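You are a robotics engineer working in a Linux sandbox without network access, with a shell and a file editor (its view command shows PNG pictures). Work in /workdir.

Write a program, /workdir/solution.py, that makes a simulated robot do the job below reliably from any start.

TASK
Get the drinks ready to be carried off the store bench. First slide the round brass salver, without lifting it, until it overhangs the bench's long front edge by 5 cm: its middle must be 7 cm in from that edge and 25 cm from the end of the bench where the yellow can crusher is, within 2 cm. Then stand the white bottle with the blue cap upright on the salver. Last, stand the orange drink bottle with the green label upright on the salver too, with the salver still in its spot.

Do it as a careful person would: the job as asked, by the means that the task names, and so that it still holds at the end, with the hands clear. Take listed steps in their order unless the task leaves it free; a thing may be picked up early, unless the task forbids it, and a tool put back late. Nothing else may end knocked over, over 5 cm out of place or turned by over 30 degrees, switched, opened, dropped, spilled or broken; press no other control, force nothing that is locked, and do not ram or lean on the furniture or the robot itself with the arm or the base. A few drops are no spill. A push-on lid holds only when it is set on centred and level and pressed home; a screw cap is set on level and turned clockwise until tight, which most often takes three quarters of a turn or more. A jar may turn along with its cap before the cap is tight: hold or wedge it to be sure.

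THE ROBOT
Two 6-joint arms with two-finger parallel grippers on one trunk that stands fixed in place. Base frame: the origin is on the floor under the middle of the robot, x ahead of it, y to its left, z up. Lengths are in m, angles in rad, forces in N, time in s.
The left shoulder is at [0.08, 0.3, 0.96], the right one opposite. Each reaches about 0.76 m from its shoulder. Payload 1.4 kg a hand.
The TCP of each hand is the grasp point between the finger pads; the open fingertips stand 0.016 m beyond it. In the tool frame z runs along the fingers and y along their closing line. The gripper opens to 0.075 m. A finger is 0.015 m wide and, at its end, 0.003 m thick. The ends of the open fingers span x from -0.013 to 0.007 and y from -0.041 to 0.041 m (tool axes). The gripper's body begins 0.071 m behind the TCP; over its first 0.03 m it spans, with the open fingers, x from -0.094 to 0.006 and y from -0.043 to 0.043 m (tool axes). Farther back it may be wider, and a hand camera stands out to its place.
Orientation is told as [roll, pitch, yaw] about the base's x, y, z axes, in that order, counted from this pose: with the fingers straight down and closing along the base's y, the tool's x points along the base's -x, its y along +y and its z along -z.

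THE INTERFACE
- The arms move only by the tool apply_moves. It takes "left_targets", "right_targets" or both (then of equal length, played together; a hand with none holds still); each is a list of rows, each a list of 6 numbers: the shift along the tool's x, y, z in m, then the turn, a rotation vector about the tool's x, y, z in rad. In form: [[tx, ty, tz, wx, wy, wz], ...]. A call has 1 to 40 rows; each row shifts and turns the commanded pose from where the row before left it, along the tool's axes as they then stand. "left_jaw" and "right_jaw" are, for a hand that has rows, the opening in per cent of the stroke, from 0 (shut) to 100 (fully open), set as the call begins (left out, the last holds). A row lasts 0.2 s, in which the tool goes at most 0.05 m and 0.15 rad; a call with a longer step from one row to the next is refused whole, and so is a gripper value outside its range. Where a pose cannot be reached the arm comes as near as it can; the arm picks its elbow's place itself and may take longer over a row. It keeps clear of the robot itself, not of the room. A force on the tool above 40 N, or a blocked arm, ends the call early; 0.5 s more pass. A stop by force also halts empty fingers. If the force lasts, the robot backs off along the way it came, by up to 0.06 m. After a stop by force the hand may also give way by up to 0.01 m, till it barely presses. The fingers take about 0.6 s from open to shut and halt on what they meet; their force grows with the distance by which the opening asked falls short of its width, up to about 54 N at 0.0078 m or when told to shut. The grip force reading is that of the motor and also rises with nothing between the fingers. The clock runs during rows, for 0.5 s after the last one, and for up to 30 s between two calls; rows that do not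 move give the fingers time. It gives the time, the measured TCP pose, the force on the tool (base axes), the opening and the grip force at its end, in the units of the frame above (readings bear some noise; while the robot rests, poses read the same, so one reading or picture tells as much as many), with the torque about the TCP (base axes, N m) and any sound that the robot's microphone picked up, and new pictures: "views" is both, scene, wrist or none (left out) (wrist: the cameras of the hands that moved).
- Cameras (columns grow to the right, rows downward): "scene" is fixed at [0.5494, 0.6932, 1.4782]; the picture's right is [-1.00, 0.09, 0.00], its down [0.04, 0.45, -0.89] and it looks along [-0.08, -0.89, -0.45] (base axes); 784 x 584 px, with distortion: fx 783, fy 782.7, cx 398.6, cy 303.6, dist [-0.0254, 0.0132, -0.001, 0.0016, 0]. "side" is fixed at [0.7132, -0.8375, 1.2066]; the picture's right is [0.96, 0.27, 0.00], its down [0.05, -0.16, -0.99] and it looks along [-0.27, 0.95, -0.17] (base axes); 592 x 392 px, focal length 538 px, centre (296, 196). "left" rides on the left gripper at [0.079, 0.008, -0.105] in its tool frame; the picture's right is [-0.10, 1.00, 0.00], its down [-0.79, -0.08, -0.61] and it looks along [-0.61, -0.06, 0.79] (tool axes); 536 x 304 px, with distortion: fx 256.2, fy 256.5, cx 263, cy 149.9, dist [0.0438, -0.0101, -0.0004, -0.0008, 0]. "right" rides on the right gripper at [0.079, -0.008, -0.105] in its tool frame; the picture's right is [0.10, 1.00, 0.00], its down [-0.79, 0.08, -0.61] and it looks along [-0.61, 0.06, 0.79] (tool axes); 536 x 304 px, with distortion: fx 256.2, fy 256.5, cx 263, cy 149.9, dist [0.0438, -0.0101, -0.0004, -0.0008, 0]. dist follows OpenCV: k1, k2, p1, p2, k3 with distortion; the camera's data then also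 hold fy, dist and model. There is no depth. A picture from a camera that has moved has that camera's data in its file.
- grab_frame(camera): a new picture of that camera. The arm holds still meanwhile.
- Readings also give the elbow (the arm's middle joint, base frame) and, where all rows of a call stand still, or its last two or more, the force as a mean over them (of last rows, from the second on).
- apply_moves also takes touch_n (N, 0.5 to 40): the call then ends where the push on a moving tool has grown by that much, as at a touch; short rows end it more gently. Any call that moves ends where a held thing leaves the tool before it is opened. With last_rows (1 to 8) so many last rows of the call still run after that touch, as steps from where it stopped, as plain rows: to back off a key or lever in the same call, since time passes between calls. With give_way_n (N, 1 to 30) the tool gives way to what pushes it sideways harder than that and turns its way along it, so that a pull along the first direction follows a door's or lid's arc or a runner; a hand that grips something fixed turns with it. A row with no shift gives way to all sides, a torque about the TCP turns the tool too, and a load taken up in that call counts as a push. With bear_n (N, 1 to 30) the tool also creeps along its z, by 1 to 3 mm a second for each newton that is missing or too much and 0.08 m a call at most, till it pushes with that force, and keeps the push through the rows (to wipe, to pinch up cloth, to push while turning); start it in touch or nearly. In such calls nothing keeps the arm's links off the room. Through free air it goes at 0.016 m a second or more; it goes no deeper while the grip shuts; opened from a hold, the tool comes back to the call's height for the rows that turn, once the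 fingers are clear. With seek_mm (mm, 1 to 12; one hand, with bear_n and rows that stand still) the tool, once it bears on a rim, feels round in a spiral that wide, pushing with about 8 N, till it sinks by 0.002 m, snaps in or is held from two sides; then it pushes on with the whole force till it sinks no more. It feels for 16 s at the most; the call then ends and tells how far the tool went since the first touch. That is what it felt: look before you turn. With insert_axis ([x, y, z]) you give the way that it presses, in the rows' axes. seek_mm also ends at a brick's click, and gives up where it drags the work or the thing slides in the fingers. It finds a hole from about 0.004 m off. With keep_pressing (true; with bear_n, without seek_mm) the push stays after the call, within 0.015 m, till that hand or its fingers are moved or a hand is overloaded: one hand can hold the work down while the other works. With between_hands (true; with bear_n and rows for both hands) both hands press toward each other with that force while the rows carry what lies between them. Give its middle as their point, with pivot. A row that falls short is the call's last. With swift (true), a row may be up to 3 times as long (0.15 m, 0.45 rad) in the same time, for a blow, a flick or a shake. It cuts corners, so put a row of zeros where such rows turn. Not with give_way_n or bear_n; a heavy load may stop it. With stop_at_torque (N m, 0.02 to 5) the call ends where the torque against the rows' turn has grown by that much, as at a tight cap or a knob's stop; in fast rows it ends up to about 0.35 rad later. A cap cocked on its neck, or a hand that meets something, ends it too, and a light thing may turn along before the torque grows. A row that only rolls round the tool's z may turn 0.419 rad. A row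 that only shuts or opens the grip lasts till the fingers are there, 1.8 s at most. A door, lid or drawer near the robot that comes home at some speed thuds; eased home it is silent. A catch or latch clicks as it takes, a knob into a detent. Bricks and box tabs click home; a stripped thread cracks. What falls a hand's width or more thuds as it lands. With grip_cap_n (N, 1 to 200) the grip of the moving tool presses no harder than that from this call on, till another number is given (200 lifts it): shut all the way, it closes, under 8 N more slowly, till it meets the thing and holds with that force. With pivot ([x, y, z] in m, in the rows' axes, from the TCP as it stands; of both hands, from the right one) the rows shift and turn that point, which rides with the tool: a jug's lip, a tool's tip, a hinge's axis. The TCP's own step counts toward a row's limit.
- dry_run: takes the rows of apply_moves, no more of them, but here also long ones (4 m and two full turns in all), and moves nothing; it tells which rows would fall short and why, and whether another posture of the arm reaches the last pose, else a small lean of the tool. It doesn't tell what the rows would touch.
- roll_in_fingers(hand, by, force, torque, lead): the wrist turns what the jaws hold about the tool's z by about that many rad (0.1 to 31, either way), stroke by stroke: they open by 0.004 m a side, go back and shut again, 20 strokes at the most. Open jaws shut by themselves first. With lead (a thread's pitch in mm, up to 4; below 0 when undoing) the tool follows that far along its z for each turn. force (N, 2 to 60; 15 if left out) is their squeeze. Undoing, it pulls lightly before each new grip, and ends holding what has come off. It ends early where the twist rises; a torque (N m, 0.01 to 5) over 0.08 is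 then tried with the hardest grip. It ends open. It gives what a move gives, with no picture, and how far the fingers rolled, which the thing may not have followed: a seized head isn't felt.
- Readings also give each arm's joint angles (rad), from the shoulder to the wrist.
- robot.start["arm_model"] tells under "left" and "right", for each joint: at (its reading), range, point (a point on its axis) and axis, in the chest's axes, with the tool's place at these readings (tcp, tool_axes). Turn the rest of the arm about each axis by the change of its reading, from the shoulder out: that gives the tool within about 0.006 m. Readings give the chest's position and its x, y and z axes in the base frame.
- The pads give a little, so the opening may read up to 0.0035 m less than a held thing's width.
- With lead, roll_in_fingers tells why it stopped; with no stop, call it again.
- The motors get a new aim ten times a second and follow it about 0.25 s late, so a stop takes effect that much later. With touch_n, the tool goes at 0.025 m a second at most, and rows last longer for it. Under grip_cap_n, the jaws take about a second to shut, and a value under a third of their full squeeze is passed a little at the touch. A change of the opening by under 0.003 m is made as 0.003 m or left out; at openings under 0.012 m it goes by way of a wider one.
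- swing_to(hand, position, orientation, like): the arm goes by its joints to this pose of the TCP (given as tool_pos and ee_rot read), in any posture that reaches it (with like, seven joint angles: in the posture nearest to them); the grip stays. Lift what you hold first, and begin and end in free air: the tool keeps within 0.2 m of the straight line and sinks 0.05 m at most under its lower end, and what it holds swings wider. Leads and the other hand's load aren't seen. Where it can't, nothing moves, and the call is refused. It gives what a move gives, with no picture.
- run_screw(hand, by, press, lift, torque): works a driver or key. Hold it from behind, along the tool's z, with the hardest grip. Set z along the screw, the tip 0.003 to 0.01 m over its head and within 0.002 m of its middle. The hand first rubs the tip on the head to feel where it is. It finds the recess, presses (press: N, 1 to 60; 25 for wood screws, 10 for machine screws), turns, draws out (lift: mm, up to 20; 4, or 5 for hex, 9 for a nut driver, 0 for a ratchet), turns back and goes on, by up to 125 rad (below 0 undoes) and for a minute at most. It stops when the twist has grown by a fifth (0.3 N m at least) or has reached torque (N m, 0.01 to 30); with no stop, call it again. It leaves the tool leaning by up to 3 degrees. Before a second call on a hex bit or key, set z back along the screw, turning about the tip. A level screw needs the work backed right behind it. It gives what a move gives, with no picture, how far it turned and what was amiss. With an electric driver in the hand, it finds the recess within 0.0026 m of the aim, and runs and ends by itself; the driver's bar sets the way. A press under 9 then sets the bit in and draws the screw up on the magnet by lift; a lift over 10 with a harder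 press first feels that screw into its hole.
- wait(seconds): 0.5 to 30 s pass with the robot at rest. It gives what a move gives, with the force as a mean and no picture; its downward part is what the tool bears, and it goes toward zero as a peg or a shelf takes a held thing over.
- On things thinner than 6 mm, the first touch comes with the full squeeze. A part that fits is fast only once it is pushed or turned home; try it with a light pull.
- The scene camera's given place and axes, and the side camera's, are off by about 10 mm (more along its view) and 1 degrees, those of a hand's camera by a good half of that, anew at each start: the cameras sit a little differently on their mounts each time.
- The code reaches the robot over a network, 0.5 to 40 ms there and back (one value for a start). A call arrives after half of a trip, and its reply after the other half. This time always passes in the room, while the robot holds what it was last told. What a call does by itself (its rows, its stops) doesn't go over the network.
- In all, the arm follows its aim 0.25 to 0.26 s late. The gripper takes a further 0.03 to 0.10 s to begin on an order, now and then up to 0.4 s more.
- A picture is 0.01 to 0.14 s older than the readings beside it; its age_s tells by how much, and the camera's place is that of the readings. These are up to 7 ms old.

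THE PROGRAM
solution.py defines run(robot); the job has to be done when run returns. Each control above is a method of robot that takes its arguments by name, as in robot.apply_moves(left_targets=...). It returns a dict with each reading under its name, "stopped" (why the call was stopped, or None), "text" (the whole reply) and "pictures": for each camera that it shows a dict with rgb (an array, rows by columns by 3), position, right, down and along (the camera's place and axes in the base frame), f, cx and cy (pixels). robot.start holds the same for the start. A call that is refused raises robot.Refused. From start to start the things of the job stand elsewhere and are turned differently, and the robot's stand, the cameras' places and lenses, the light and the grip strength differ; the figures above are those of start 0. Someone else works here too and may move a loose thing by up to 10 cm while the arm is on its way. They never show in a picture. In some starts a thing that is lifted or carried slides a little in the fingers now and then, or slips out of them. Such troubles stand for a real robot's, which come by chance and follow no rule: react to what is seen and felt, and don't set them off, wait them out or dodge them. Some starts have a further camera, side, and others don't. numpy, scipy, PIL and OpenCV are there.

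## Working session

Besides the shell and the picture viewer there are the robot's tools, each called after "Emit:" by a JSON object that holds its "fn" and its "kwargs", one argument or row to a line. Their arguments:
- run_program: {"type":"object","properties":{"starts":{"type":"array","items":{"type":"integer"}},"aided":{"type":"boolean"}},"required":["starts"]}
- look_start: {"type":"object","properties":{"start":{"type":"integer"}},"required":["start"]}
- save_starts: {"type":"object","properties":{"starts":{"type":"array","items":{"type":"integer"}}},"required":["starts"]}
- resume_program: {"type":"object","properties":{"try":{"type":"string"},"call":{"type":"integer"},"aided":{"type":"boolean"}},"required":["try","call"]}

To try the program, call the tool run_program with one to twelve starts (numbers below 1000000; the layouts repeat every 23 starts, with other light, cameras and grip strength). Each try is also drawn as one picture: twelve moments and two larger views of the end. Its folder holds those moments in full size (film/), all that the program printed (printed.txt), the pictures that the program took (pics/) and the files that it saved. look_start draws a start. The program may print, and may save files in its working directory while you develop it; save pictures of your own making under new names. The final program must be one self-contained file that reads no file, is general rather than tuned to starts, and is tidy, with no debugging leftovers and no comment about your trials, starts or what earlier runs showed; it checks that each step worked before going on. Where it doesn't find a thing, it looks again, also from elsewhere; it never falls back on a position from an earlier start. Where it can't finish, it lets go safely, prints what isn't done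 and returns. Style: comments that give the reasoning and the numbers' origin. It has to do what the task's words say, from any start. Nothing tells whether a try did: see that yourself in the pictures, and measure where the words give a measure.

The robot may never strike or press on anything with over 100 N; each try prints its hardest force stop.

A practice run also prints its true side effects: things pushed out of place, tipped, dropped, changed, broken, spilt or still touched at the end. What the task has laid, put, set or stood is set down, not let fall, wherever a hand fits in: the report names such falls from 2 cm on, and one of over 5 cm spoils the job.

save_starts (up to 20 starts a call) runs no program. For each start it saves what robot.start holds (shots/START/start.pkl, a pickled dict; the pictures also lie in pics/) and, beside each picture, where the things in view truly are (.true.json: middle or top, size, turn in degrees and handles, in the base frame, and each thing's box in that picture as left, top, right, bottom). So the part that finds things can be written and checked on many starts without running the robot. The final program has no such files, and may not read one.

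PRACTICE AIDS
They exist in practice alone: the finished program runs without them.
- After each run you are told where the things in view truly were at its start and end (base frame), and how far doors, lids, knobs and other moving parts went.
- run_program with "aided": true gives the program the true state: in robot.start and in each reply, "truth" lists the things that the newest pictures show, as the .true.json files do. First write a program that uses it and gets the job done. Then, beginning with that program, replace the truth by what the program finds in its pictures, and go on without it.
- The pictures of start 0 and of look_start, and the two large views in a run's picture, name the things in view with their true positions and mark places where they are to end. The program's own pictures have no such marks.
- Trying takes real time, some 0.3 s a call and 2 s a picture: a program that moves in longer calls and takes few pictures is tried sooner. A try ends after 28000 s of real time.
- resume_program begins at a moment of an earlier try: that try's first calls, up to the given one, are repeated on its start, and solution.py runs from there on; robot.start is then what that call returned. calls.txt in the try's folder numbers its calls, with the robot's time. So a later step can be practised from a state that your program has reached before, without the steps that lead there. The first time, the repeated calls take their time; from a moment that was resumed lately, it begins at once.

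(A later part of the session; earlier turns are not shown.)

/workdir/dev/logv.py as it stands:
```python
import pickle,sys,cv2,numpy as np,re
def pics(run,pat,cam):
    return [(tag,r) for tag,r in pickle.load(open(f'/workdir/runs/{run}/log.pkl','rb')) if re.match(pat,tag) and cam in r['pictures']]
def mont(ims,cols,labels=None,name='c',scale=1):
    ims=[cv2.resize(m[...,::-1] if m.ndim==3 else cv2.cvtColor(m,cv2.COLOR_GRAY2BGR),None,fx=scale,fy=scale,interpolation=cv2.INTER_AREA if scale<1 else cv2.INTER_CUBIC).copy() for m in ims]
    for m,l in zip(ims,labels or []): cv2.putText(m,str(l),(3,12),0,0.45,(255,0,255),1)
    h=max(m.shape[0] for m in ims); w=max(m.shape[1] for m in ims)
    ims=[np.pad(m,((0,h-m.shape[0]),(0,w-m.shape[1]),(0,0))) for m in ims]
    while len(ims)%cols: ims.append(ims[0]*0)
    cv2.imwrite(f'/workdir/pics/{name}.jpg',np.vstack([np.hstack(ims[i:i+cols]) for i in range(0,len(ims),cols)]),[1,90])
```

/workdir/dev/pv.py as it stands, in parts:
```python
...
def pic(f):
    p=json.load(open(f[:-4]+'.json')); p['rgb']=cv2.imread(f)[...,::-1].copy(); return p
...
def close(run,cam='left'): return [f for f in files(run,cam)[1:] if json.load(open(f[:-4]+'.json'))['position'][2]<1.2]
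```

```bash
cd /workdir/dev && cat p5_plan.py p6_job.py
```

```text
# ---------------------------------------------------------------------------------- plans

TIP = np.array([0.004, 0.0, 0.016])           # in the tool frame: the shut fingertips' lower corner,
PAD = np.array([-0.004, 0.0, -0.006])         # and the middle of the pads, where a cap is held
CARRY = 0.02        # a bottle's height over what it crosses: twice what the arm strays by, yet no fall if it slips
HOVER = 0.04        # the fingertips' height before they press: more than the readings' error
LEAST_ROOM = 0.012  # about the error of a bottle's place
AMPLE_ROOM = 0.035
ALOFT = BENCH_Z + SALVER_HEIGHT + ORANGE.height + 0.03   # what stays above this passes over the bottles


def stations(corners, step):
    """Points along a broken line, at most step apart."""
    legs = [np.linspace(a, b, int(length(b - a) / step) + 2)[1:] for a, b in zip(corners, corners[1:])]
    return np.concatenate([[corners[0]], *legs])


def aloft(pose):
    """The pose, raised till the fingers and the camera under them pass over the bottles."""
    lowest = min(pose.carry(TIP)[2], pose.carry([0.083, 0.0, -0.11])[2] - 0.028)
    return pose.shifted(max(ALOFT - lowest, 0.0) * UP)


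def lead_in(pose):
    """The poses by which a hand comes to its work, and in reverse leaves it."""
    return [aloft(pose.backed(0.11)), pose.backed(0.09), pose.backed(0.045), pose]


def tightness(room):
    return np.inf if room < LEAST_ROOM else 100 * max(AMPLE_ROOM - room, 0.0)


def strain(arm, poses, gap, layout, without=None):
    """What speaks against these poses: 1 for each cm of room that is lacking, and as much for each
    0.1 rad by which a joint is too near its end or the elbow too straight. Infinite if they won't do."""
    q, balls, cramp = None, [], 0.0
    for pose in poses:
        q, reached = arm.solve(pose, q)
        if not reached:
            return np.inf
        balls.append(arm.body(q, gap))
        cramp = max(cramp, 0.75 - q[2], *(0.12 - np.abs(q - arm.range.T).min(0)))
    balls = np.concatenate(balls)
    clear_of_bench = layout.headroom(balls[balls[:, 3] > 0.0175]) + 0.005   # but for the fingers' ends
    return 10 * cramp + tightness(min(layout.room(balls, without), clear_of_bench))


def least(options):
    return min((option[0] for option in options), default=np.inf)


def best(options, complaint):
    """The cheapest of pairs of a cost and a plan."""
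    if least(options) == np.inf:
        raise NoWay(complaint)
    c = min(options, key=lambda option: option[0])[1]; h = getattr(c, "hold", c)   #D
    print("  plan cost %.1f" % least(options), h.arm.side, "dip", round(h.dip / DEG), "h", round(getattr(h, "height", 0), 3), getattr(c, "skews", np.zeros(1))[[0, -1]] / DEG, c.way[[0, len(c.way) // 2, -1]].ravel())   #D
    return min(options, key=lambda option: option[0])[1]


@dataclass
class Drag:
    """How the salver is to be slid."""
    arm: Arm
    dip: float
    way: np.ndarray   # of the fingertips

    def pose(self, xy, z=BENCH_Z + SALVER_HEIGHT):
        axes = pointing(self.arm.azimuth(xy), self.dip)
        return Pose(at_height(xy, z) - axes @ TIP, axes)


def salver_way(layout):
    """The salver's way to its spot, and the bottle that blocks it, if any. Where the straight way
    would graze something, it goes out to the edge first and then along it."""
    ahead, aside = (layout.spot - layout.salver) @ layout.inward.T

    def rooms(way):
        middles = stations(way, 0.01)
        found = {None: layout.off_plate(middles)}
        for bottle, place in layout.places.items():
            if layout.off_salver(place.foot[:2]) > 0:
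                found[bottle] = length(middles - place.foot[:2]) - SALVER_RADIUS - bottle.radius
        return found

    ways = [np.array([layout.salver, layout.spot])]
    if abs(aside) > 0.04 and abs(ahead) > 0.015:
        ways += [np.array([layout.salver, layout.spot - share * aside * layout.inward[1], layout.spot])
                 for share in (0.4, 0.7, 1.0)]
    way = max(ways, key=lambda way: min(0.015, *map(np.min, rooms(way).values())))
    blockers = [bottle for bottle, room in rooms(way).items() if bottle and room.min() < min(0.004, room[0])]
    return way, blockers[0] if blockers else None


def plan_drag(arms, layout, way):
    """The fingertips press on the salver's middle, where they do not spin it, or beside the bottles
    that stand there; and always over the bench, where they cannot tip it."""
    options = []
    for arm, offset in itertools.product(arms, np.r_[[np.zeros(2)], circle(0.035, 8)[0], circle(0.085, 12)[0]]):
        if layout.inset(way + offset).min() < min(0.03, layout.inset(way).min()):
            continue
        for dip in 70, 62, 55, 49, 44:
            cost = 40 * length(offset) + (70 - dip) / 40
            if cost < least(options):
                drag = Drag(arm, dip * DEG, way + offset)
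                poses = [drag.pose(xy) for xy in stations(drag.way, 0.04)]
                poses += lead_in(poses[-1].shifted(HOVER * UP)) + lead_in(poses[0].shifted(HOVER * UP))
                options.append((cost + strain(arm, poses, 0.0, layout), drag))
    return best(options, "no hand gets at the salver")


@dataclass
class Hold:
    """How a hand has a bottle. The dip stays while it is carried, so that the bottle stays upright."""
    arm: Arm
    bottle: Bottle
    height: float
    dip: float

    @property
    def width(self):
        return 2 * (self.bottle.radius if self.height == self.bottle.waist else CAP_RADIUS)

    def pose(self, xy, z, skew):
        """For the bottle's foot at xy and z. The fingers point by skew past the line from the arm's foot."""
        axes = pointing(self.arm.azimuth(xy) + skew, self.dip)
        return Pose(at_height(xy, z + self.height) - axes @ PAD, axes)


@dataclass
class Carry:
    hold: Hold
    way: np.ndarray
    skews: np.ndarray

    def pose(self, k, z):
        return self.hold.pose(self.way[k], z, self.skews[k])


def holds(arms, bottle):
    """Holds and their costs. The waist is better, since a bottle that slips then stays between the fingers
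    and cannot topple. But the hand's camera hangs under the fingers and the gripper's body stands over
    them, so level and steep hands fit only at the neck."""
    for arm in arms:
        for dip in 24, 30, 18, 13:
            yield abs(dip - 24) / 30, Hold(arm, bottle, bottle.waist, dip * DEG)
        for dip in 20, 10, 30, 0, 42, -8, 55, -15:
            yield 5 + abs(dip - 20) / 30, Hold(arm, bottle, bottle.neck, dip * DEG)


def plan_carry(arms, layout, bottle, goals):
    """The best hold, goal and way for a bottle. Goals are pairs of a cost and a place."""
    start = layout.places[bottle].foot[:2]

    def skew_at(hold, xy):
        options = []
        for skew in np.array([0, -15, 15, -30, 30, -50, 50, -70, 70]) * DEG:
            if 2 * abs(skew) < least(options):
                grip = hold.pose(xy, layout.floor(xy), skew)
                poses = [grip.shifted(1.5 * CARRY * UP), *reversed(lead_in(grip))]
                options.append((2 * abs(skew) + strain(hold.arm, poses, OPEN, layout, bottle), skew))
        return min(options)

    ends = []
    for cost, hold in holds(arms, bottle):
        if cost < least(ends) + 2:
            more, first = skew_at(hold, start)
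            cost += more + length(start - hold.arm.foot)
            for dislike, goal in goals:
                if cost + dislike < least(ends) + 2:
                    more, last = skew_at(hold, goal)
                    ends.append((cost + dislike + more, hold, first, last, goal))

    options = []
    for cost, hold, first, last, goal in sorted(ends, key=lambda end: end[0])[:8]:
        vias = grid((start + goal) / 2, 0.2, 0.04)
        detours = 5 * (length(vias - start) + length(vias - goal) - length(goal - start))
        for k in np.argsort(detours):
            if cost + detours[k] >= least(options):
                break
            way = stations([start, vias[k], goal], 0.015)
            room = layout.room(bottle_balls(bottle, Place(at_height(way[1:, None], BENCH_Z + CARRY), UP)), bottle)
            total = cost + detours[k] + tightness(room)
            if total < least(options) and layout.inset(way).min() >= min(0.05, *layout.inset(way[[0, -1]])):
                carry = Carry(hold, way, np.linspace(first, last, len(way)))
                poses = [carry.pose(k, layout.floor(way[k]) + CARRY) for k in range(0, len(way), 2)]
                options.append((total + strain(hold.arm, poses, hold.width, layout, bottle), carry))
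    return best(options, f"no hand can move the {bottle.name} without touching something else")


def places_on_salver(layout, bottle):
    """The bottles stand 9 cm apart, which leaves room for the open fingers, and along the bench's
    edge or inside of that line, so that their weight cannot tip the salver. The first takes the side
    away from the second, which then need not be carried round it."""
    other = layout.places[ORANGE if bottle is WHITE else WHITE].foot[:2]
    far = np.sign((layout.salver - other) @ layout.inward[1]) or 1.0
    offsets = [(0.0, 0.0, 0.048), (4.0, 0.0, 0.058), (4.0, 0.035, 0.04), (5.0, 0.055, 0.0), (6.0, 0.0, -0.048)]
    return [(dislike, layout.salver + np.array([ahead, far * aside]) @ layout.inward) for dislike, ahead, aside in offsets]


def places_aside(layout, bottle, lanes):
    """Free places on the bench's front half, as near to the bottle as keeps it out of the lanes."""
    spots = grid(layout.places[bottle].foot[:2], 0.3, 0.03)
    depth = (spots - layout.plate) @ layout.inward[0]
    spots = spots[(depth < 0) & (layout.inset(spots) > 0.05) & (layout.floor(spots, 0.05) == BENCH_Z)]
    away = length(spots[:, None] - np.concatenate([stations(lane, 0.02) for lane in lanes])).min(1)
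    costs = 100 * np.maximum(0.18 - away, 0) + 5 * length(spots - layout.places[bottle].foot[:2])
    return [(costs[k], spots[k]) for k in np.argsort(costs)[:8]]


# ---------------------------------------------------------------------------------- the job

# Joint angles at which a hand is drawn back, high over the bench's edge, and its camera looks over the
# work. The first pair is the usual one, the others are for looking from elsewhere.
POSTS = [{"left": [-0.18, -0.5, 1.22, 1.47, 1.38, -1.88], "right": [1.0, -0.43, 1.07, 1.48, 2.15, -1.9]},
         {"left": [0.41, -0.9, 1.57, 1.48, 1.93, -1.45], "right": [0.0, -0.9, 1.57, 1.48, 0.74, 1.9]},
         {"left": [0.72, -0.49, 1.04, 1.48, 2.02, -1.9], "right": [0.74, -0.88, 1.72, 1.48, 1.55, 0.37]}]
PRESS = 10.0   # N on the salver. The pads grip brass better than brass grips the bench, so it follows them.


class Job:
    def __init__(self, robot):
        self.robot = robot
        self.arms = [Arm(robot, "right"), Arm(robot, "left")]
        self.post = POSTS[0]
        self.layout = None
        self.fixes = {}     # the cameras' corrections from the last survey
        self.drags = 0
        self.slipped = set()   # bottles that left the hand before they were set down

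    # Looking

    def view(self, camera, fix=None):
        return View(self.robot.grab_frame(camera=camera)["pictures"][camera], camera == "scene", fix)

    def take_post(self, arm, *by_way_of):
        arm.sweep(by_way_of, self.post[arm.side])
        if arm.gap < OPEN - 0.005:
            arm.jaw(OPEN)   # the camera looks between the fingers

    def survey(self):
        """Finds everything afresh, with both hands out of the way; failing that, from their other posts."""
        for post in [self.post] + [post for post in POSTS if post is not self.post]:
            if post is not self.post:
                self.post = post
                for arm in self.arms:
                    self.take_post(arm)
            views = {camera: self.view(camera) for camera in ("scene", "left", "right")}
            try:
                layout = find_bench(list(views.values()), self.layout)
                print("SURVEY salver", layout.salver, "off", ((layout.salver - layout.spot) * 1000).round(), "corner", layout.corner, "plate", (layout.plate - layout.corner) @ layout.inward.T)   #D
                layout.places = {bottle: find_bottle(views.values(), bottle, layout) for bottle in (WHITE, ORANGE)}
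            except Trouble as trouble:
                complaint = str(trouble)
                print("  survey:", complaint)   #D
                continue
            self.layout, self.fixes = layout, {camera: view.fix for camera, view in views.items()}
            return
        raise Trouble(complaint)

    def glance(self, busy):
        """Makes sure that nobody has moved the salver or a bottle, by the cameras that have stood still
        since the survey. The working arm may hide a thing, so it counts as moved only if it shows elsewhere."""
        layout = self.layout
        views = [self.view(camera, fix) for camera, fix in self.fixes.items() if camera != busy.side]

        def salver_score(middles, margin):
            return sum(outline_score(view, SALVER, middles, layout.yaw, margin) for view in views)

        middle, score = search(salver_score, layout.salver, 0.13)
        sightings = [("salver", middle - layout.salver, score, salver_score(layout.salver, 0.012))]
        for bottle in layout.places:
            foot = layout.places[bottle].foot
            place, score = find_standing(views, bottle, layout, foot[:2], 0.12)
            sightings.append((bottle.name, place.foot - foot, score, bottle_score(views, bottle, foot, UP)))
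        print("  glance", *["%d %.2f/%.2f;" % (1000 * length(s[1]), s[2], s[3]) for s in sightings])   #D
        for name, shift, there, here in sightings:
            if length(shift) > 0.012 and there > 0.5 and here < 0.7 * there:
                raise Trouble(f"the {name} has been moved")

    def look_close(self, arm, bottle, near, reach):
        """Where the bottle is as the arm's own readings count, which are up to 3 cm off the truth."""
        view = self.view(arm.side)
        view.fix[:3] = mount_error(view, arm.pose)
        cap, score = find_cap(view, bottle, near.at(bottle.cap), UP, reach)
        axis = find_axis(view, bottle, cap)
        print("  cap", ((cap - near.at(bottle.cap)) * 1000).round(), "lean %.1f" % (axis @ arm.pose.R[:, 1] / DEG) if axis is not UP else "noband", "%.2f" % score)   #D
        if score < 0.6 or length(cap - near.at(bottle.cap)) > 1.3 * reach:
            raise Trouble(f"the {bottle.name}'s cap is not where it was seen")
        return Place(cap - bottle.cap * axis, axis)

    # Acting

    def withdraw(self, arm):
        arm.go(arm.pose.backed(0.08), 0.012)
        self.take_post(arm, aloft(arm.pose.backed(0.03)))

    def slide_salver(self):
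        way, blocker = salver_way(self.layout)
        if blocker:
            return self.move(blocker, places_aside(self.layout, blocker, [way]))
        drag = plan_drag(self.arms, self.layout, way)
        arm, touch = drag.arm, drag.pose(drag.way[0])
        arm.jaw(0.0)
        try:
            arm.sweep(lead_in(touch.shifted(HOVER * UP)))
            self.glance(arm)
            arm.go(touch.shifted(-0.008 * UP), 0.006)
            arm.bear(PRESS * UP)
            self.drags += 1
            tip = arm.pose.carry(TIP)
            print("  touch", ((tip - touch.carry(TIP)) * 1000).round())   #D
            for a, b in zip(way, way[1:]):
                along = unit(b - a)
                arm.bear(PRESS * np.r_[-0.45 * along, 1])   # about the friction that is to be overcome
                end = drag.pose(tip[:2] + b - way[0] + 0.003 * along, tip[2])   # the pads creep by some 3 mm
                arm.go(end, 0.008)
            arm.settle(end)
            print("  drag end", ((arm.pose.p - end.p) * 1000).round(), arm.reading[arm.side + "_force"])   #D
            arm.bear(np.zeros(3))
        finally:
            arm.go(arm.pose.shifted(HOVER * UP))
            self.withdraw(arm)

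    def grip(self, carry):
        """Brings the open fingers round the bottle, guided by the hand's own camera, and shuts them."""
        hold = carry.hold
        arm, bottle = hold.arm, hold.bottle
        place = self.layout.places[bottle]
        axes = carry.pose(0, place.foot[2]).R
        # The first look is from the cap's height, where the readings' error cannot bring the camera onto the bench.
        high, far = lead_in(Pose(place.at(bottle.neck) - axes @ PAD, axes))[:2]
        arm.sweep([high])
        self.glance(arm)
        arm.go(far, 0.02)
        self.glance(arm)
        place = self.look_close(arm, bottle, place, 0.048)
        # It lines up just short of the bottle, then goes in. Each pose is checked, as friction leaves some error.
        for short, allowed in (0.055, [0.01, 0.004, 0.015]), (0.0, [0.006, 0.004, 0.007]):
            for _ in range(3):
                goal = Pose(place.at(hold.height) - axes @ PAD, axes).backed(short)
                arm.go(goal, 0.01)
                arm.settle(goal)
                place = self.look_close(arm, bottle, place, 0.024)
                miss = (place.at(hold.height) - arm.pose.backed(-short).carry(PAD)) @ axes
                print("    miss", (miss * 1000).round())   #D
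                if np.all(np.abs(miss) < allowed):
                    break
        arm.jaw(0.0, force=10)   # slowly at first, so that the finger that touches first does not topple it
        arm.jaw(0.0)
        print("  gap", arm.gap)   #D
        if abs(arm.gap - hold.width) > 0.009:
            raise Trouble(f"the fingers have not got hold of the {bottle.name}")

    def set_down(self, arm):
        """Lets the bottle's weight go and lowers the hand till it sinks no more."""
        for _ in range(4):
            before = arm.pose
            arm.follow(before.line_to(before.shifted(-0.003 * UP), 0.0007), 0.5 * UP)
            print("  sank", round(1000 * (before.p[2] - arm.pose.p[2])), arm.gap)   #D
            if before.p[2] - arm.pose.p[2] < 0.008:
                return

    def transport(self, carry):
        """Lifts the gripped bottle, takes it along the way and sets it down."""
        layout, arm, bottle = self.layout, carry.hold.arm, carry.hold.bottle
        # The bottle still stands, so the grip tells how the arm's readings differ from the layout.
        planned, taken = carry.pose(0, layout.places[bottle].foot[2]), arm.pose

        def held(k, z):
            pose = carry.pose(k, z)
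            return Pose(pose.p + taken.p - planned.p, pose.R @ planned.R.T @ taken.R)

        # It rises only where it has to, 3 cm before a rim.
        heights = np.maximum.accumulate(layout.floor(carry.way, bottle.radius + 0.03)) + CARRY
        self.slipped.add(bottle)
        try:
            arm.bear(-bottle.weight * UP)
            for height, leg in itertools.groupby(range(1, len(heights)), key=heights.__getitem__):
                leg = list(leg)
                start = held(leg[0] - 1, height)
                arm.go(start, 0.007)
                arm.settle(start, 0.007)
                print("  leg %.3f" % height, ((arm.pose.p - start.p) * 1000).round(), arm.gap)   #D
                arm.follow([held(k, height) for k in leg])
                print("   end", ((arm.pose.p - held(leg[-1], height).p) * 1000).round(), arm.gap)   #D
            arm.go(held(-1, layout.floor(carry.way[-1]) - 0.006), 0.005)
            self.set_down(arm)
            print("  down", ((arm.pose.p - held(-1, layout.floor(carry.way[-1])).p) * 1000).round())   #D
            self.slipped.remove(bottle)
        except Trouble:
            arm.jaw(0.0)
            here = np.argmin([length((held(k, BENCH_Z).p - arm.pose.p)[:2]) for k in range(len(heights))])
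            safe = min([0, *np.flatnonzero(layout.level(carry.way, bottle.radius + 0.01))], key=lambda k: abs(k - here))
            print("  slip: gap", arm.gap, "here", here, "safe", safe, "of", len(heights))   #D
            if arm.gap > CAP_RADIUS and safe != here:
                # The fingers still have it, but it is half on a rim and would topple if they opened.
                arm.go(arm.pose.shifted(CARRY * UP), 0.005, -bottle.weight * UP)
                arm.go(arm.pose.shifted(held(safe, BENCH_Z).p - held(here, BENCH_Z).p))
                arm.go(arm.pose.shifted(-CARRY * UP), 0.005)
                self.set_down(arm)
            raise

    def move(self, bottle, goals):
        carry = plan_carry(self.arms, self.layout, bottle, goals)
        arm = carry.hold.arm
        try:
            self.grip(carry)
            self.transport(carry)
        finally:
            arm.load = np.zeros(3)
            arm.jaw(OPEN)
            self.withdraw(arm)

    def serve(self, bottle):
        layout = self.layout
        try:
            self.move(bottle, places_on_salver(layout, bottle))
        except NoWay:
            # The other bottle may be in the way: between the arms and this one, or between this one and the salver.
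            other, xy = ORANGE if bottle is WHITE else WHITE, layout.places[bottle].foot[:2]
            nearest = min((arm.foot for arm in self.arms), key=lambda foot: length(foot - xy))
            lanes = [(nearest, xy), (xy, layout.salver), (nearest, layout.salver)]
            self.move(other, places_on_salver(layout, other) if layout.served(other) else places_aside(layout, other, lanes))

    def open_steps(self):
        """What the last survey shows to be left to do, in the task's order."""
        layout, steps = self.layout, {}
        # The task allows 2 cm, of which the survey's own error takes up to 8 mm. While the salver is
        # bare, another drag costs little.
        bare = not any(map(layout.served, layout.places))
        if length(layout.salver - layout.spot) > (0.007 if bare and self.drags < 4 else 0.012):
            steps["sliding the salver to its spot"] = self.slide_salver
        for bottle in WHITE, ORANGE:
            if bottle in self.slipped or not layout.served(bottle):
                steps[f"standing the {bottle.name} on the salver"] = functools.partial(self.serve, bottle)
        return steps

    def work(self):
        for arm in self.arms:
            # The hands begin below the bench's top and close to it: back first, then up.
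            back = Pose(np.r_[0.27, arm.pose.p[1], BENCH_Z], arm.pose.R)
            arm.follow(arm.pose.line_to(back, 0.03) + back.line_to(back.shifted([-0.02, 0, 0.1]), 0.03))
            self.take_post(arm)
        for _ in range(20):
            self.survey()
            steps = self.open_steps()
            if not steps:
                return
            name, step = next(iter(steps.items()))
            print("STEP", name, round(max(arm.reading["time"] for arm in self.arms)))   #D
            try:
                step()
            except Trouble as trouble:
                print(f"While {name}, {trouble}.")
        raise Trouble("too many attempts")


def run(robot):
    np.set_printoptions(precision=3, suppress=True, linewidth=200)   #D
    import sys, builtins; LOG = open("log.txt", "w", 1)   #D
    globals()["print"] = lambda *a: (builtins.print(*a, file=LOG), str(a[0])[:4] in ("Whil", "Not ") and builtins.print(" ".join(map(str, a))[:150]))   #D
    job = Job(robot)
    try:
        job.work()
        print("Done: the salver is in its spot with both bottles upright on it.")
    except Trouble as trouble:
        print("Not done:", trouble)
```

```bash
cd /workdir/dev && cat p3_see.py p4_bottles.py
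```

```text
# ---------------------------------------------------------------------------------- pictures

class View:
    """A picture and its camera. Things are told by their contrast with what is right beside them,
    in a colour ratio, so that brightness, colour cast and haze matter little."""

    def __init__(self, picture, fixed, fix=None):
        self.given = Pose(np.array(picture["position"], float),
                          np.array([picture["right"], picture["down"], picture["along"]], float).T)
        self.focal = np.array([picture["f"], picture.get("fy", picture["f"])])
        self.centre = np.array([picture["cx"], picture["cy"]])
        self.dist = np.array(picture.get("dist", np.zeros(5)), float)
        # How far the given place and axes may be off, as the robot's description tells.
        self.doubt = np.repeat([0.01, 1 * DEG] if fixed else [0.01, 3 * DEG], 3)
        self.fix = np.zeros(6) if fix is None else fix.copy()   # the correction: a shift and a turn
        r, g, b = cv2.split(cv2.GaussianBlur(np.float32(picture["rgb"]), (0, 0), 0.7))

        def excess(a, over):
            return (a - over) / (a + over + 60)   # the 60 keeps the grain of dark parts down

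        self.maps = {"yellow": excess(np.minimum(r, g), b), "blue": np.maximum(excess(b, r), 0),
                     "green": np.maximum(excess(g, np.maximum(r, b)), 0),
                     "pale": b / np.percentile(b, 85),   # the bench is bluer than floor, wall and cabinet
                     "dark": -np.log(np.maximum(r, g) + 60),
                     "no red": -r / np.percentile(r, 85), "no blue": -b / np.percentile(b, 85)}

    def camera(self, fix=None):
        fix = self.fix if fix is None else fix
        return Pose(self.given.p + fix[:3], turn(fix[3:]) @ self.given.R)

    def rays(self, points):
        camera = self.camera()
        return (points - camera.p) @ camera.R

    def pixels(self, points):
        rays = self.rays(points)
        depth = np.maximum(rays[..., 2], 1e-3)
        x, y = np.clip(rays[..., 0] / depth, -1.5, 1.5), np.clip(rays[..., 1] / depth, -1.5, 1.5)
        k1, k2, p1, p2, k3 = self.dist
        r2 = x * x + y * y
        scale = 1 + r2 * (k1 + r2 * (k2 + r2 * k3))
        bent = np.stack([x * scale + 2 * p1 * x * y + p2 * (r2 + 2 * x * x),
                         y * scale + 2 * p2 * x * y + p1 * (r2 + 2 * y * y)], -1)
        return bent * self.focal + self.centre

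    def read(self, colour, points):
        """The map's values where these points show; nan outside the picture."""
        pixels = np.float32(self.pixels(points)).reshape(-1, 1, 2)
        values = [cv2.remap(self.maps[colour], pixels[k:k + 30000], None, cv2.INTER_LINEAR, borderValue=np.nan)
                  for k in range(0, len(pixels), 30000)]   # remap takes 32767 rows at most
        return np.concatenate(values).reshape(points.shape[:-1])

    def contrast(self, colour, points, normals, margin):
        """From -1 to 1: how clearly the colour ends at these points, going along the normals."""
        step = self.read(colour, points - margin * normals) - self.read(colour, points + margin * normals)
        return np.tanh(np.nan_to_num(step) / CLEAR_STEP[colour])


CLEAR_STEP = {"yellow": 0.15, "blue": 0.2, "green": 0.15, "pale": 0.3, "dark": 0.6, "no red": 0.6, "no blue": 0.6}


@dataclass
class Outline:
    """Points of a flat thing's edge, from its anchor in the layout, with their outward normals."""
    anchor: str
    colour: str
    points: np.ndarray
    normals: np.ndarray
    top: float      # heights over the bench at which the outline shows: on the side facing
    bottom: float   # away from a camera, and on the side facing it

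    def seen_from(self, view, anchor, yaw):
        axes = heading(np.array([yaw, yaw + np.pi / 2]))
        points, normals = np.asarray(anchor)[..., None, :] + self.points @ axes, self.normals @ axes
        facing = np.sum((view.camera().p[:2] - points) * normals, -1) > 0
        return at_height(points, BENCH_Z + np.where(facing, self.bottom, self.top)), at_height(normals, 0.0)


def straight(start, end, count):
    """Points of an edge that has its thing on the left, and their normals."""
    along = np.subtract(end, start) / length(np.subtract(end, start))
    return np.linspace(start, end, count), np.tile([along[1], -along[0]], (count, 1))


def circle(radius, count):
    """Points of a circle and their normals; a negative radius makes it a hole."""
    normals = heading(np.arange(count) * 2 * np.pi / count)
    return radius * normals, normals


def plate_edges():
    """The plate's front, its sides as far as the post leaves them in view, and its grey anvil."""
    x, y = PLATE_HALF
    parts = [straight((-x, y - 0.025), (-x, 0.025 - y), 9), circle(-ANVIL_RADIUS, 14),
             straight((0.025 - x, -y), (0.06, -y), 12), straight((0.06, y), (0.025 - x, y), 12)]
    return [np.concatenate(column) for column in zip(*parts)]


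SALVER = Outline("salver", "yellow", *circle(SALVER_RADIUS, 56), 0.016, 0.013)
PLATE = Outline("plate", "yellow", *plate_edges(), PLATE_HEIGHT, 0.0015)
# The pale top shows some millimetres short of the bench's outer measures: 8 in front, 3 at the end.
FRONT = Outline("corner", "pale", *straight((0.008, -0.02), (0.008, -0.55), 40), 0.0, -0.032)
END = Outline("corner", "pale", *straight((0.36, -0.003), (0.025, -0.003), 36), 0.0, 0.0)


def outline_score(view, outline, anchors, yaw, margin):
    return view.contrast(outline.colour, *outline.seen_from(view, anchors, yaw), margin).mean(-1)


def search(score, centre, reach, stages=((0.016, 0.02), (0.004, 0.012))):
    """The point within reach of centre with the best score(points, margin), and that score. Each
    stage has a grid's step and a margin, wide enough that the thing cannot fall through the grid."""
    for step, margin in stages:
        points = grid(centre, reach, step)
        scores = score(points, margin)
        centre, reach = points[scores.argmax()], 1.5 * step
    return centre, scores.max()


def align(view, layout):
    """Turns and shifts a camera over the bench till it shows salver and plate where the layout has them."""
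    tries = []
    for yaw in np.arange(-9, 10, 3) * DEG:
        arm = view.given.p - at_height(layout.salver, BENCH_Z)
        view.fix = np.r_[turn(yaw * UP) @ arm - arm, yaw * UP]
        shift, score = search(lambda shifts, margin: sum(
            outline_score(view, outline, getattr(layout, outline.anchor) + shifts, layout.yaw, margin)
            for outline in (SALVER, PLATE)) / 2, np.zeros(2), 0.16)
        tries.append((score, view.fix - np.r_[shift, np.zeros(4)]))
    score, view.fix = max(tries, key=lambda entry: entry[0])
    return score


def trace(view, outline, layout, window):
    """Where the picture shows the outline, within window of where the layout has it: the indices of
    the points found, their rays, their heights and how far each may be off on the bench."""
    points, normals = outline.seen_from(view, getattr(layout, outline.anchor), layout.yaw)
    across = np.arange(-window - 0.003, window + 0.0031, 0.0005)
    values = view.read(outline.colour, points[:, None] + across[:, None] * normals[:, None])
    falls = np.nan_to_num(values[:, :-12] + values[:, 3:-9] - values[:, 9:-3] - values[:, 12:]) / 2
    best = falls.argmax(1)
    found = np.flatnonzero((falls.max(1) > 0.25 * CLEAR_STEP[outline.colour]) & (best > 0)
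                           & (best < falls.shape[1] - 1) & np.isfinite(values).all(1))
    edge = points + across[6 + best, None] * normals
    tangent = view.pixels(edge + 0.001 * np.cross(UP, normals)) - view.pixels(edge)
    outward = view.pixels(edge + 0.001 * normals) - view.pixels(edge)
    area = np.abs(tangent[:, 0] * outward[:, 1] - tangent[:, 1] * outward[:, 0])
    pixel = 0.001 * length(tangent)[found] / area[found]
    return found, view.rays(edge[found]), edge[found, 2], np.hypot(pixel, 0.0015)


def adjust(views, outlines, layout, window):
    """Fits the cameras and the layout together to the traced outlines. The known sizes of salver
    and plate take out the cameras' errors, which alone would be 2 to 6 cm on the bench. Gives, for
    each view and outline, the share of the outline that is found where the fit has it."""
    anchors = sorted({outline.anchor for outline in outlines})
    traces = [(k, outline, trace(view, outline, layout, window))
              for k, view in enumerate(views) for outline in outlines]
    doubt = np.r_[np.concatenate([view.doubt for view in views]), 1 * DEG]   # the robot faces the bench

    def misses(x):
        cameras = [view.camera(fix) for view, fix in zip(views, x[:len(doubt) - 1].reshape(-1, 6))]
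        where = dict(zip(anchors, x[len(doubt):].reshape(-1, 2)))
        axes = heading(x[len(doubt) - 1] + np.array([0, np.pi / 2]))
        for k, outline, (found, rays, heights, spread) in traces:
            rays = rays @ cameras[k].R.T
            hits = cameras[k].p[:2] + rays[:, :2] * ((heights - cameras[k].p[2]) / rays[:, 2])[:, None]
            off = (hits - where[outline.anchor]) @ axes.T - outline.points[found]
            yield np.sum(off * outline.normals[found], -1) / spread

    def residuals(x):
        miss = np.concatenate(list(misses(x)))
        # Cauchy's loss for the points, as some lie on a finger's or a bottle's edge instead.
        return np.r_[np.sign(miss) * np.sqrt(np.log1p(miss ** 2)), x[:len(doubt)] / doubt, (x - start) / 0.3]

    start = np.concatenate([view.fix for view in views] + [[layout.yaw]] + [getattr(layout, a) for a in anchors])
    x = least_squares(residuals, start, method="lm", x_scale=0.01, ftol=1e-4).x
    for view, fix in zip(views, x[:len(doubt) - 1].reshape(-1, 6)):
        view.fix = fix
    layout.yaw = x[len(doubt) - 1]
    for anchor, xy in zip(anchors, x[len(doubt):].reshape(-1, 2)):
        setattr(layout, anchor, xy)
    shares = [np.sum(np.abs(miss) < 1.5) / len(outline.points) for miss, (_, outline, _) in zip(misses(x), traces)]
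    return np.reshape(shares, (len(views), len(outlines)))


def find_corner(views, layout):
    """The edges are the lines, before the crusher's plate and beyond it, at which the pale top ends
    in all views alike. A line on floor or wall falls elsewhere in each view, so the view that agrees
    best does not count."""
    corner = layout.plate - np.array([0.3, 0.25]) @ layout.inward   # only a place to search from
    for _ in range(2):
        for outline, inward, half in zip((FRONT, END), layout.inward, PLATE_HALF):
            least = max(half, (layout.plate - layout.salver) @ inward) + 0.01   # both are on the bench
            depths = least + np.arange(0.0, 0.4, 0.003)
            corners = corner + np.outer((layout.plate - corner) @ inward - depths, inward)
            scores = np.sort([outline_score(view, outline, corners, layout.yaw, 0.012) for view in views], 0)
            corner = corners[np.maximum(scores[:-1], 0).sum(0).argmax()]
    return corner


def find_bench(views, before):
    """Salver, plate and the bench's corner, and the cameras set right by them. The plate is bolted
    down, so a layout from before tells where to look for the edges once the salver hides part of them."""
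    ahead = np.array([0.6, 0.0])   # the search covers all that the arms can reach
    guesses = [[search(lambda anchors, margin: outline_score(view, outline, anchors, 0.0, margin), ahead, 0.4)
                for outline in (SALVER, PLATE)] for view in views]
    for guess in sorted(guesses, key=lambda pair: -min(pair[0][1], pair[1][1])):
        layout = Layout()
        (layout.salver, _), (layout.plate, _) = guess
        for view in views:
            align(view, layout)
        for window in 0.02, 0.012, 0.008:
            adjust(views, (SALVER, PLATE), layout, window)
        if before:
            layout.corner = layout.plate + (before.corner - before.plate) @ before.inward.T @ layout.inward
        else:
            layout.corner = find_corner(views, layout)
        for window in 0.015, 0.01, 0.008:
            shares = adjust(views, (SALVER, PLATE, FRONT, END), layout, window)
        print("  shares", shares.T.ravel().round(1), "yaw", round(layout.yaw / DEG, 1))   #D
        if np.all(np.sum(shares > 0.3, 0) >= 2):   # each outline has to be borne out by two cameras
            return layout
    raise Trouble("the salver, the can crusher and the bench's edges are not all in sight")


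def drum(eye, middles, axes, radius, height, solid):
    """Points of the outline that cylinders show to the eye, and their outward normals. Of a label,
    which is not solid, only the near half counts."""
    middles, axes = middles[..., None, :], axes[..., None, :]
    ray = unit(middles - eye)
    side = unit(np.cross(ray, axes))
    away = np.cross(axes, side)
    along = np.array([[-0.3], [0.0], [0.3]]) * height * axes
    points = [middles + sign * radius * side + along for sign in (-1, 1)]
    normals = [sign * side + 0 * along for sign in (-1, 1)]
    cos, sin = heading(np.linspace(40, 140, 4) * DEG).T[..., None]
    for outward in -axes, axes:
        end = middles + height / 2 * outward
        bulge = np.where(solid & (dot(eye - end, outward) > 0), away, -away)
        points.append(end + radius * (cos * side + sin * bulge))
        normal = unit(np.cross(cos * bulge - sin * side, ray))
        normals.append(normal * np.sign(dot(normal, outward)))
    return np.concatenate(points, -2), np.concatenate(normals, -2)


def cap_score(view, colour, middles, axes, margin):
    outline = drum(view.camera().p, middles, axes, CAP_RADIUS, CAP_HEIGHT, True)
    return view.contrast(colour, *outline, margin).mean(-1)


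def bottle_score(views, bottle, feet, axes):
    """About 0.6 for each picture that shows the bottle at such a place. Cap and band are multiplied,
    as other things have one of their colours, but nothing else has both."""
    low, high = bottle.band
    cap = band = 0.0
    for view in views:
        outline = drum(view.camera().p, feet + (low + high) / 2 * axes, axes, bottle.radius, high - low, False)
        band += view.contrast(bottle.band_colour, *outline, 0.008).mean(-1)
        cap += cap_score(view, bottle.cap_colour, feet + bottle.cap * axes, axes, 0.008)
    return np.sqrt(np.maximum(cap, 0) * np.maximum(band, 0))


def find_standing(views, bottle, layout, centre, reach):
    """The likeliest place of the upright bottle, and its score."""
    spots = grid(centre, reach, 0.006)
    spots = spots[layout.inset(spots) > -0.03]
    scores = bottle_score(views, bottle, at_height(spots, layout.floor(spots)), UP)
    near = length(spots - spots[scores.argmax()]) < 0.03
    xy = np.average(spots[near], 0, np.maximum(scores[near] - 0.85 * scores.max(), 1e-9))   # the peak is flat
    return Place(at_height(xy, layout.floor(xy)), UP), scores.max()


def find_bottle(views, bottle, layout):
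    place, score = find_standing(views, bottle, layout, layout.corner + np.array([0.25, 0.3]) @ layout.inward, 0.3)
    print("  ", bottle.name, place.foot, round(score, 2))   #D
    if score < 0.75:   # more than one picture can give
        raise Trouble(f"the {bottle.name} is not seen standing on the bench")
    return place


# The outline that an open finger shows to its hand's camera, in the tool frame: along the inner
# face's far edge, over the tip and back along the outer edge.
FINGER = np.array([(-0.036, 0.0375, -0.03), (-0.017, 0.0375, 0.0), (-0.005, 0.0375, 0.014), (0.005, 0.0385, 0.017),
                   (0.005, 0.0415, 0.017), (0.005, 0.0463, -0.01), (0.005, 0.0565, -0.035)])


def mount_error(view, pose):
    """How far a hand's camera sits from its given place, by where it shows the open fingers."""
    points, normals = [], []
    for side in -1, 1:
        corners = pose.carry(FINGER * [1, side, 1])
        for a, b, count in zip(corners, corners[1:], (6, 3, 0, 2, 6, 4)):
            points.append(np.linspace(a, b, 2 * count + 1)[1::2])
            normals.append(side * unit(np.cross(b - a, points[-1] - view.given.p)))
    points, normals = np.concatenate(points), np.concatenate(normals)
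    shift, _ = search(lambda shifts, margin: view.contrast("dark", shifts[:, None] + points, normals, margin).mean(1),
                      np.zeros(3), 0.018, ((0.003, 0.003), (0.00075, 0.0012)))
    return -shift


def find_cap(view, bottle, near, axis, reach):
    """The cap's middle by one picture from close by, and how clearly it shows. The colour tells which
    thing it is, but fades toward the shaded sides. The size, and with it the distance, is therefore
    taken from the light that the cap swallows."""
    near, score = search(lambda middles, margin: cap_score(view, bottle.cap_colour, middles, axis, margin),
                         near, reach, ((0.006, 0.006),))
    lacking = {"blue": "no red", "yellow": "no blue"}[bottle.cap_colour]
    ray = unit(near - view.camera().p)
    across = unit(np.cross(ray, axis))
    axes = np.array([across, np.cross(ray, across), 7 * ray])   # the picture changes least along the ray

    def outline(shifts, margin):
        return sum(share * cap_score(view, colour, near + shifts @ axes, axis, margin)
                   for colour, share in ((lacking, 1), (bottle.cap_colour, 0.15)))

    shift, _ = search(outline, np.zeros(3), 0.009, ((0.001, 0.0016), (0.0003, 0.001)))
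    return near + shift @ axes, score


def find_axis(view, bottle, cap):
    """The way from the label's top up to the cap. As read, it leans by the wrist's error, and sideways
    that matters: the open fingers pass the bottle's waist with less than 1 cm to spare."""
    side = unit(np.cross(cap - view.camera().p, UP))
    middles = cap - (bottle.cap - bottle.band[1] + 0.009) * UP + np.outer(np.arange(-0.016, 0.0161, 0.0005), side)
    points, normals = drum(view.camera().p, middles, UP, bottle.radius, 0.018, False)
    scores = sum(view.contrast(bottle.band_colour, points[:, :6], normals[:, :6], margin).mean(-1)
                 for margin in (0.002, 0.004, 0.006)) / 3
    return unit(cap - middles[scores.argmax()]) if scores.max() > 0.3 else UP
```

```bash
cd /workdir/dev && cat ed.py sumr.py pv.py && ls ../runs | tail -20 && cat ../runs/011_start2*/log.txt 2>/dev/null | head -50
```

```text
class Ed:
    def __init__(s,f): s.f='/workdir/dev/'+f; s.s=open(s.f).read()
    def __enter__(s): return s
    def __exit__(s,t,*a):
        if t is None: open(s.f,'w').write(s.s)
    def rep(s,a,b): assert a in s.s,a; s.s=s.s.replace(a,b)
    def sub(s,a,b,new): i=s.s.index(a); j=s.s.index(b,i) if b else len(s.s); s.s=s.s[:i]+new+s.s[j:]
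import sys,glob,re
for d in sorted(glob.glob(f'/workdir/runs/{sys.argv[1]}_*'),key=lambda d:int(d.split('start')[1])):
    t=open(d+'/log.txt').read(); o=[]
    for l in t.split('\n'):
        if l.startswith('SURVEY'): o.append('('+','.join(re.findall(r'-?\d+',l.split('off')[1].split(']')[0]))+')')
        elif 'plan cost' in l: w=l.split(); o.append(f"{w[3][0].upper()}{w[5]}"+{'0':'d','0.095':'W','0.11':'O','0.152':'Wn','0.172':'On'}.get(w[7],w[7]))
        elif l.startswith('  gap'): o.append('g%.0f'%(1000*float(l.split()[1])))
        elif l.startswith(('  leg','   end')): o.append('z'+re.findall(r'-?\d+',l.split('[')[1])[2])
        elif 'miss' in l: o.append('.')
        elif 'noband' in l: o.append('NB')
        elif 'sank' in l: o.append('s'+l.split()[1])
        elif 'survey:' in l: o.append('RESURVEY')
        elif 'slip:' in l: o.append('<'+l.strip()+'>')
        elif l.startswith('While'): o.append('!!')
    print(d.split('start')[1],' '.join(o).replace(' .','.'))
import json,glob,cv2,numpy as np
from logv import mont
def pic(f):
    p=json.load(open(f[:-4]+'.json')); p['rgb']=cv2.imread(f)[...,::-1].copy(); return p
def files(run,cam=''): return sorted(glob.glob(f'/workdir/runs/{run}/pics/*{cam}.png'))
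def close(run,cam='left'): return [f for f in files(run,cam)[1:] if json.load(open(f[:-4]+'.json'))['position'][2]<1.2]
008_start35
008_start4
008_start8
008_start9
009_start0
009_start17
009_start21
009_start4
010_start11
010_start16
010_start21
010_start4
011_start0
011_start11
011_start12
011_start16
011_start2
011_start35
011_start4
011_start8
  shares [0.6 0.8 0.6 0.8 0.8 0.8 0.7 0.8 0.8 0.9 0.6 0.9] yaw -0.7
SURVEY salver [0.51  0.051] off [ 39. -48.] corner [0.404 0.35 ] plate [0.36  0.303]
   white bottle [0.479 0.275 0.9  ] 1.57
   orange bottle [0.788 0.256 0.9  ] 2.44
STEP sliding the salver to its spot 14
  plan cost 1.3 left dip 49 h 0 [0. 0.] [0.51  0.051 0.471 0.099 0.471 0.099]
  glance 5 1.21/1.17; 142 0.00/0.00; 4 1.81/1.81;
  touch [ 8. -4.  3.]
  drag end [ 1.  1. -1.] [3.8, -5.1, 9.2]
  shares [0.7 0.6 0.8 0.8 0.9 0.9 0.5 0.7 0.6 0.9 0.7 0.9] yaw -0.5
SURVEY salver [0.47  0.097] off [3. 1.] corner [0.399 0.346] plate [0.358 0.301]
   white bottle [0.475 0.275 0.9  ] 1.57
   orange bottle [0.78  0.254 0.9  ] 2.62
STEP standing the white bottle on the salver 46
  plan cost 0.4 left dip 24 h 0.095 [0. 0.] [0.475 0.275 0.472 0.162 0.469 0.049]
  glance 0 1.85/1.85; 2 1.02/1.02; 4 1.83/1.82;
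  glance 0 1.84/1.84; 2 1.00/1.00; 4 1.82/1.82;
  cap [5. 5. 4.] noband 0.98
  cap [-4.  2.  2.] lean 2.8 0.87
    miss [ 3. -2. -3.]
  cap [19. -6. 10.] lean 4.7 0.29
While standing the white bottle on the salver, the white bottle's cap is not where it was seen.
  shares [0.7 0.7 0.8 0.9 0.9 0.9 0.5 0.7 0.6 0.9 0.6 0.9] yaw -0.6
SURVEY salver [0.469 0.098] off [3. 2.] corner [0.399 0.347] plate [0.358 0.301]
   white bottle [0.474 0.274 0.9  ] 1.58
   orange bottle [0.78  0.255 0.9  ] 2.51
STEP standing the white bottle on the salver 69
  plan cost 0.4 left dip 24 h 0.095 [0. 0.] [0.474 0.274 0.472 0.162 0.469 0.05 ]
  glance 0 1.85/1.85; 2 1.01/1.01; 4 1.82/1.82;
  glance 0 1.85/1.85; 2 1.00/1.00; 4 1.82/1.82;
  cap [3. 5. 5.] noband 0.98
  cap [2. 1. 1.] lean 1.9 0.87
    miss [-2. -2.  1.]
  cap [20. -6. 12.] lean 3.9 0.29
While standing the white bottle on the salver, the white bottle's cap is not where it was seen.
  shares [0.7 0.7 0.8 0.9 0.9 0.9 0.5 0.7 0.6 0.9 0.6 0.9] yaw -0.5
SURVEY salver [0.469 0.098] off [3. 2.] corner [0.398 0.346] plate [0.358 0.301]
   white bottle [0.473 0.274 0.9  ] 1.59
   orange bottle [0.779 0.255 0.9  ] 2.48
STEP standing the white bottle on the salver 94
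  plan cost 0.4 left dip 24 h 0.095 [0. 0.] [0.473 0.274 0.471 0.162 0.468 0.05 ]
  glance 4 1.85/1.84; 2 1.01/1.01; 4 1.82/1.82;
  glance 4 1.85/1.85; 2 1.00/1.00; 4 1.82/1.82;
  cap [1. 5. 6.] noband 0.98
  cap [2. 2. 1.] lean 2.2 0.89
    miss [ 0. -2.  3.]
  cap [16. -5.  7.] lean 1.4 0.31
While standing the white bottle on the salver, the white bottle's cap is not where it was seen.
  shares [0.7 0.6 0.8 0.8 0.9 0.9 0.5 0.7 0.6 0.9 0.6 0.9] yaw -0.5
SURVEY salver [0.468 0.097] off [3. 2.] corner [0.397 0.345] plate [0.358 0.301]
```

```bash
cd /workdir/dev && python3 -c "
from pv import *
fs=close('011_start2','left')[:6]
print(fs)
mont([pic(f)['rgb'][...,::-1] for f in fs[:4]],2,[f[-14:] for f in fs[:4]],scale=1.0)
"
```

```text
['/workdir/runs/011_start2/pics/038_left.png', '/workdir/runs/011_start2/pics/040_left.png', '/workdir/runs/011_start2/pics/044_left.png', '/workdir/runs/011_start2/pics/059_left.png', '/workdir/runs/011_start2/pics/062_left.png', '/workdir/runs/011_start2/pics/067_left.png']
```

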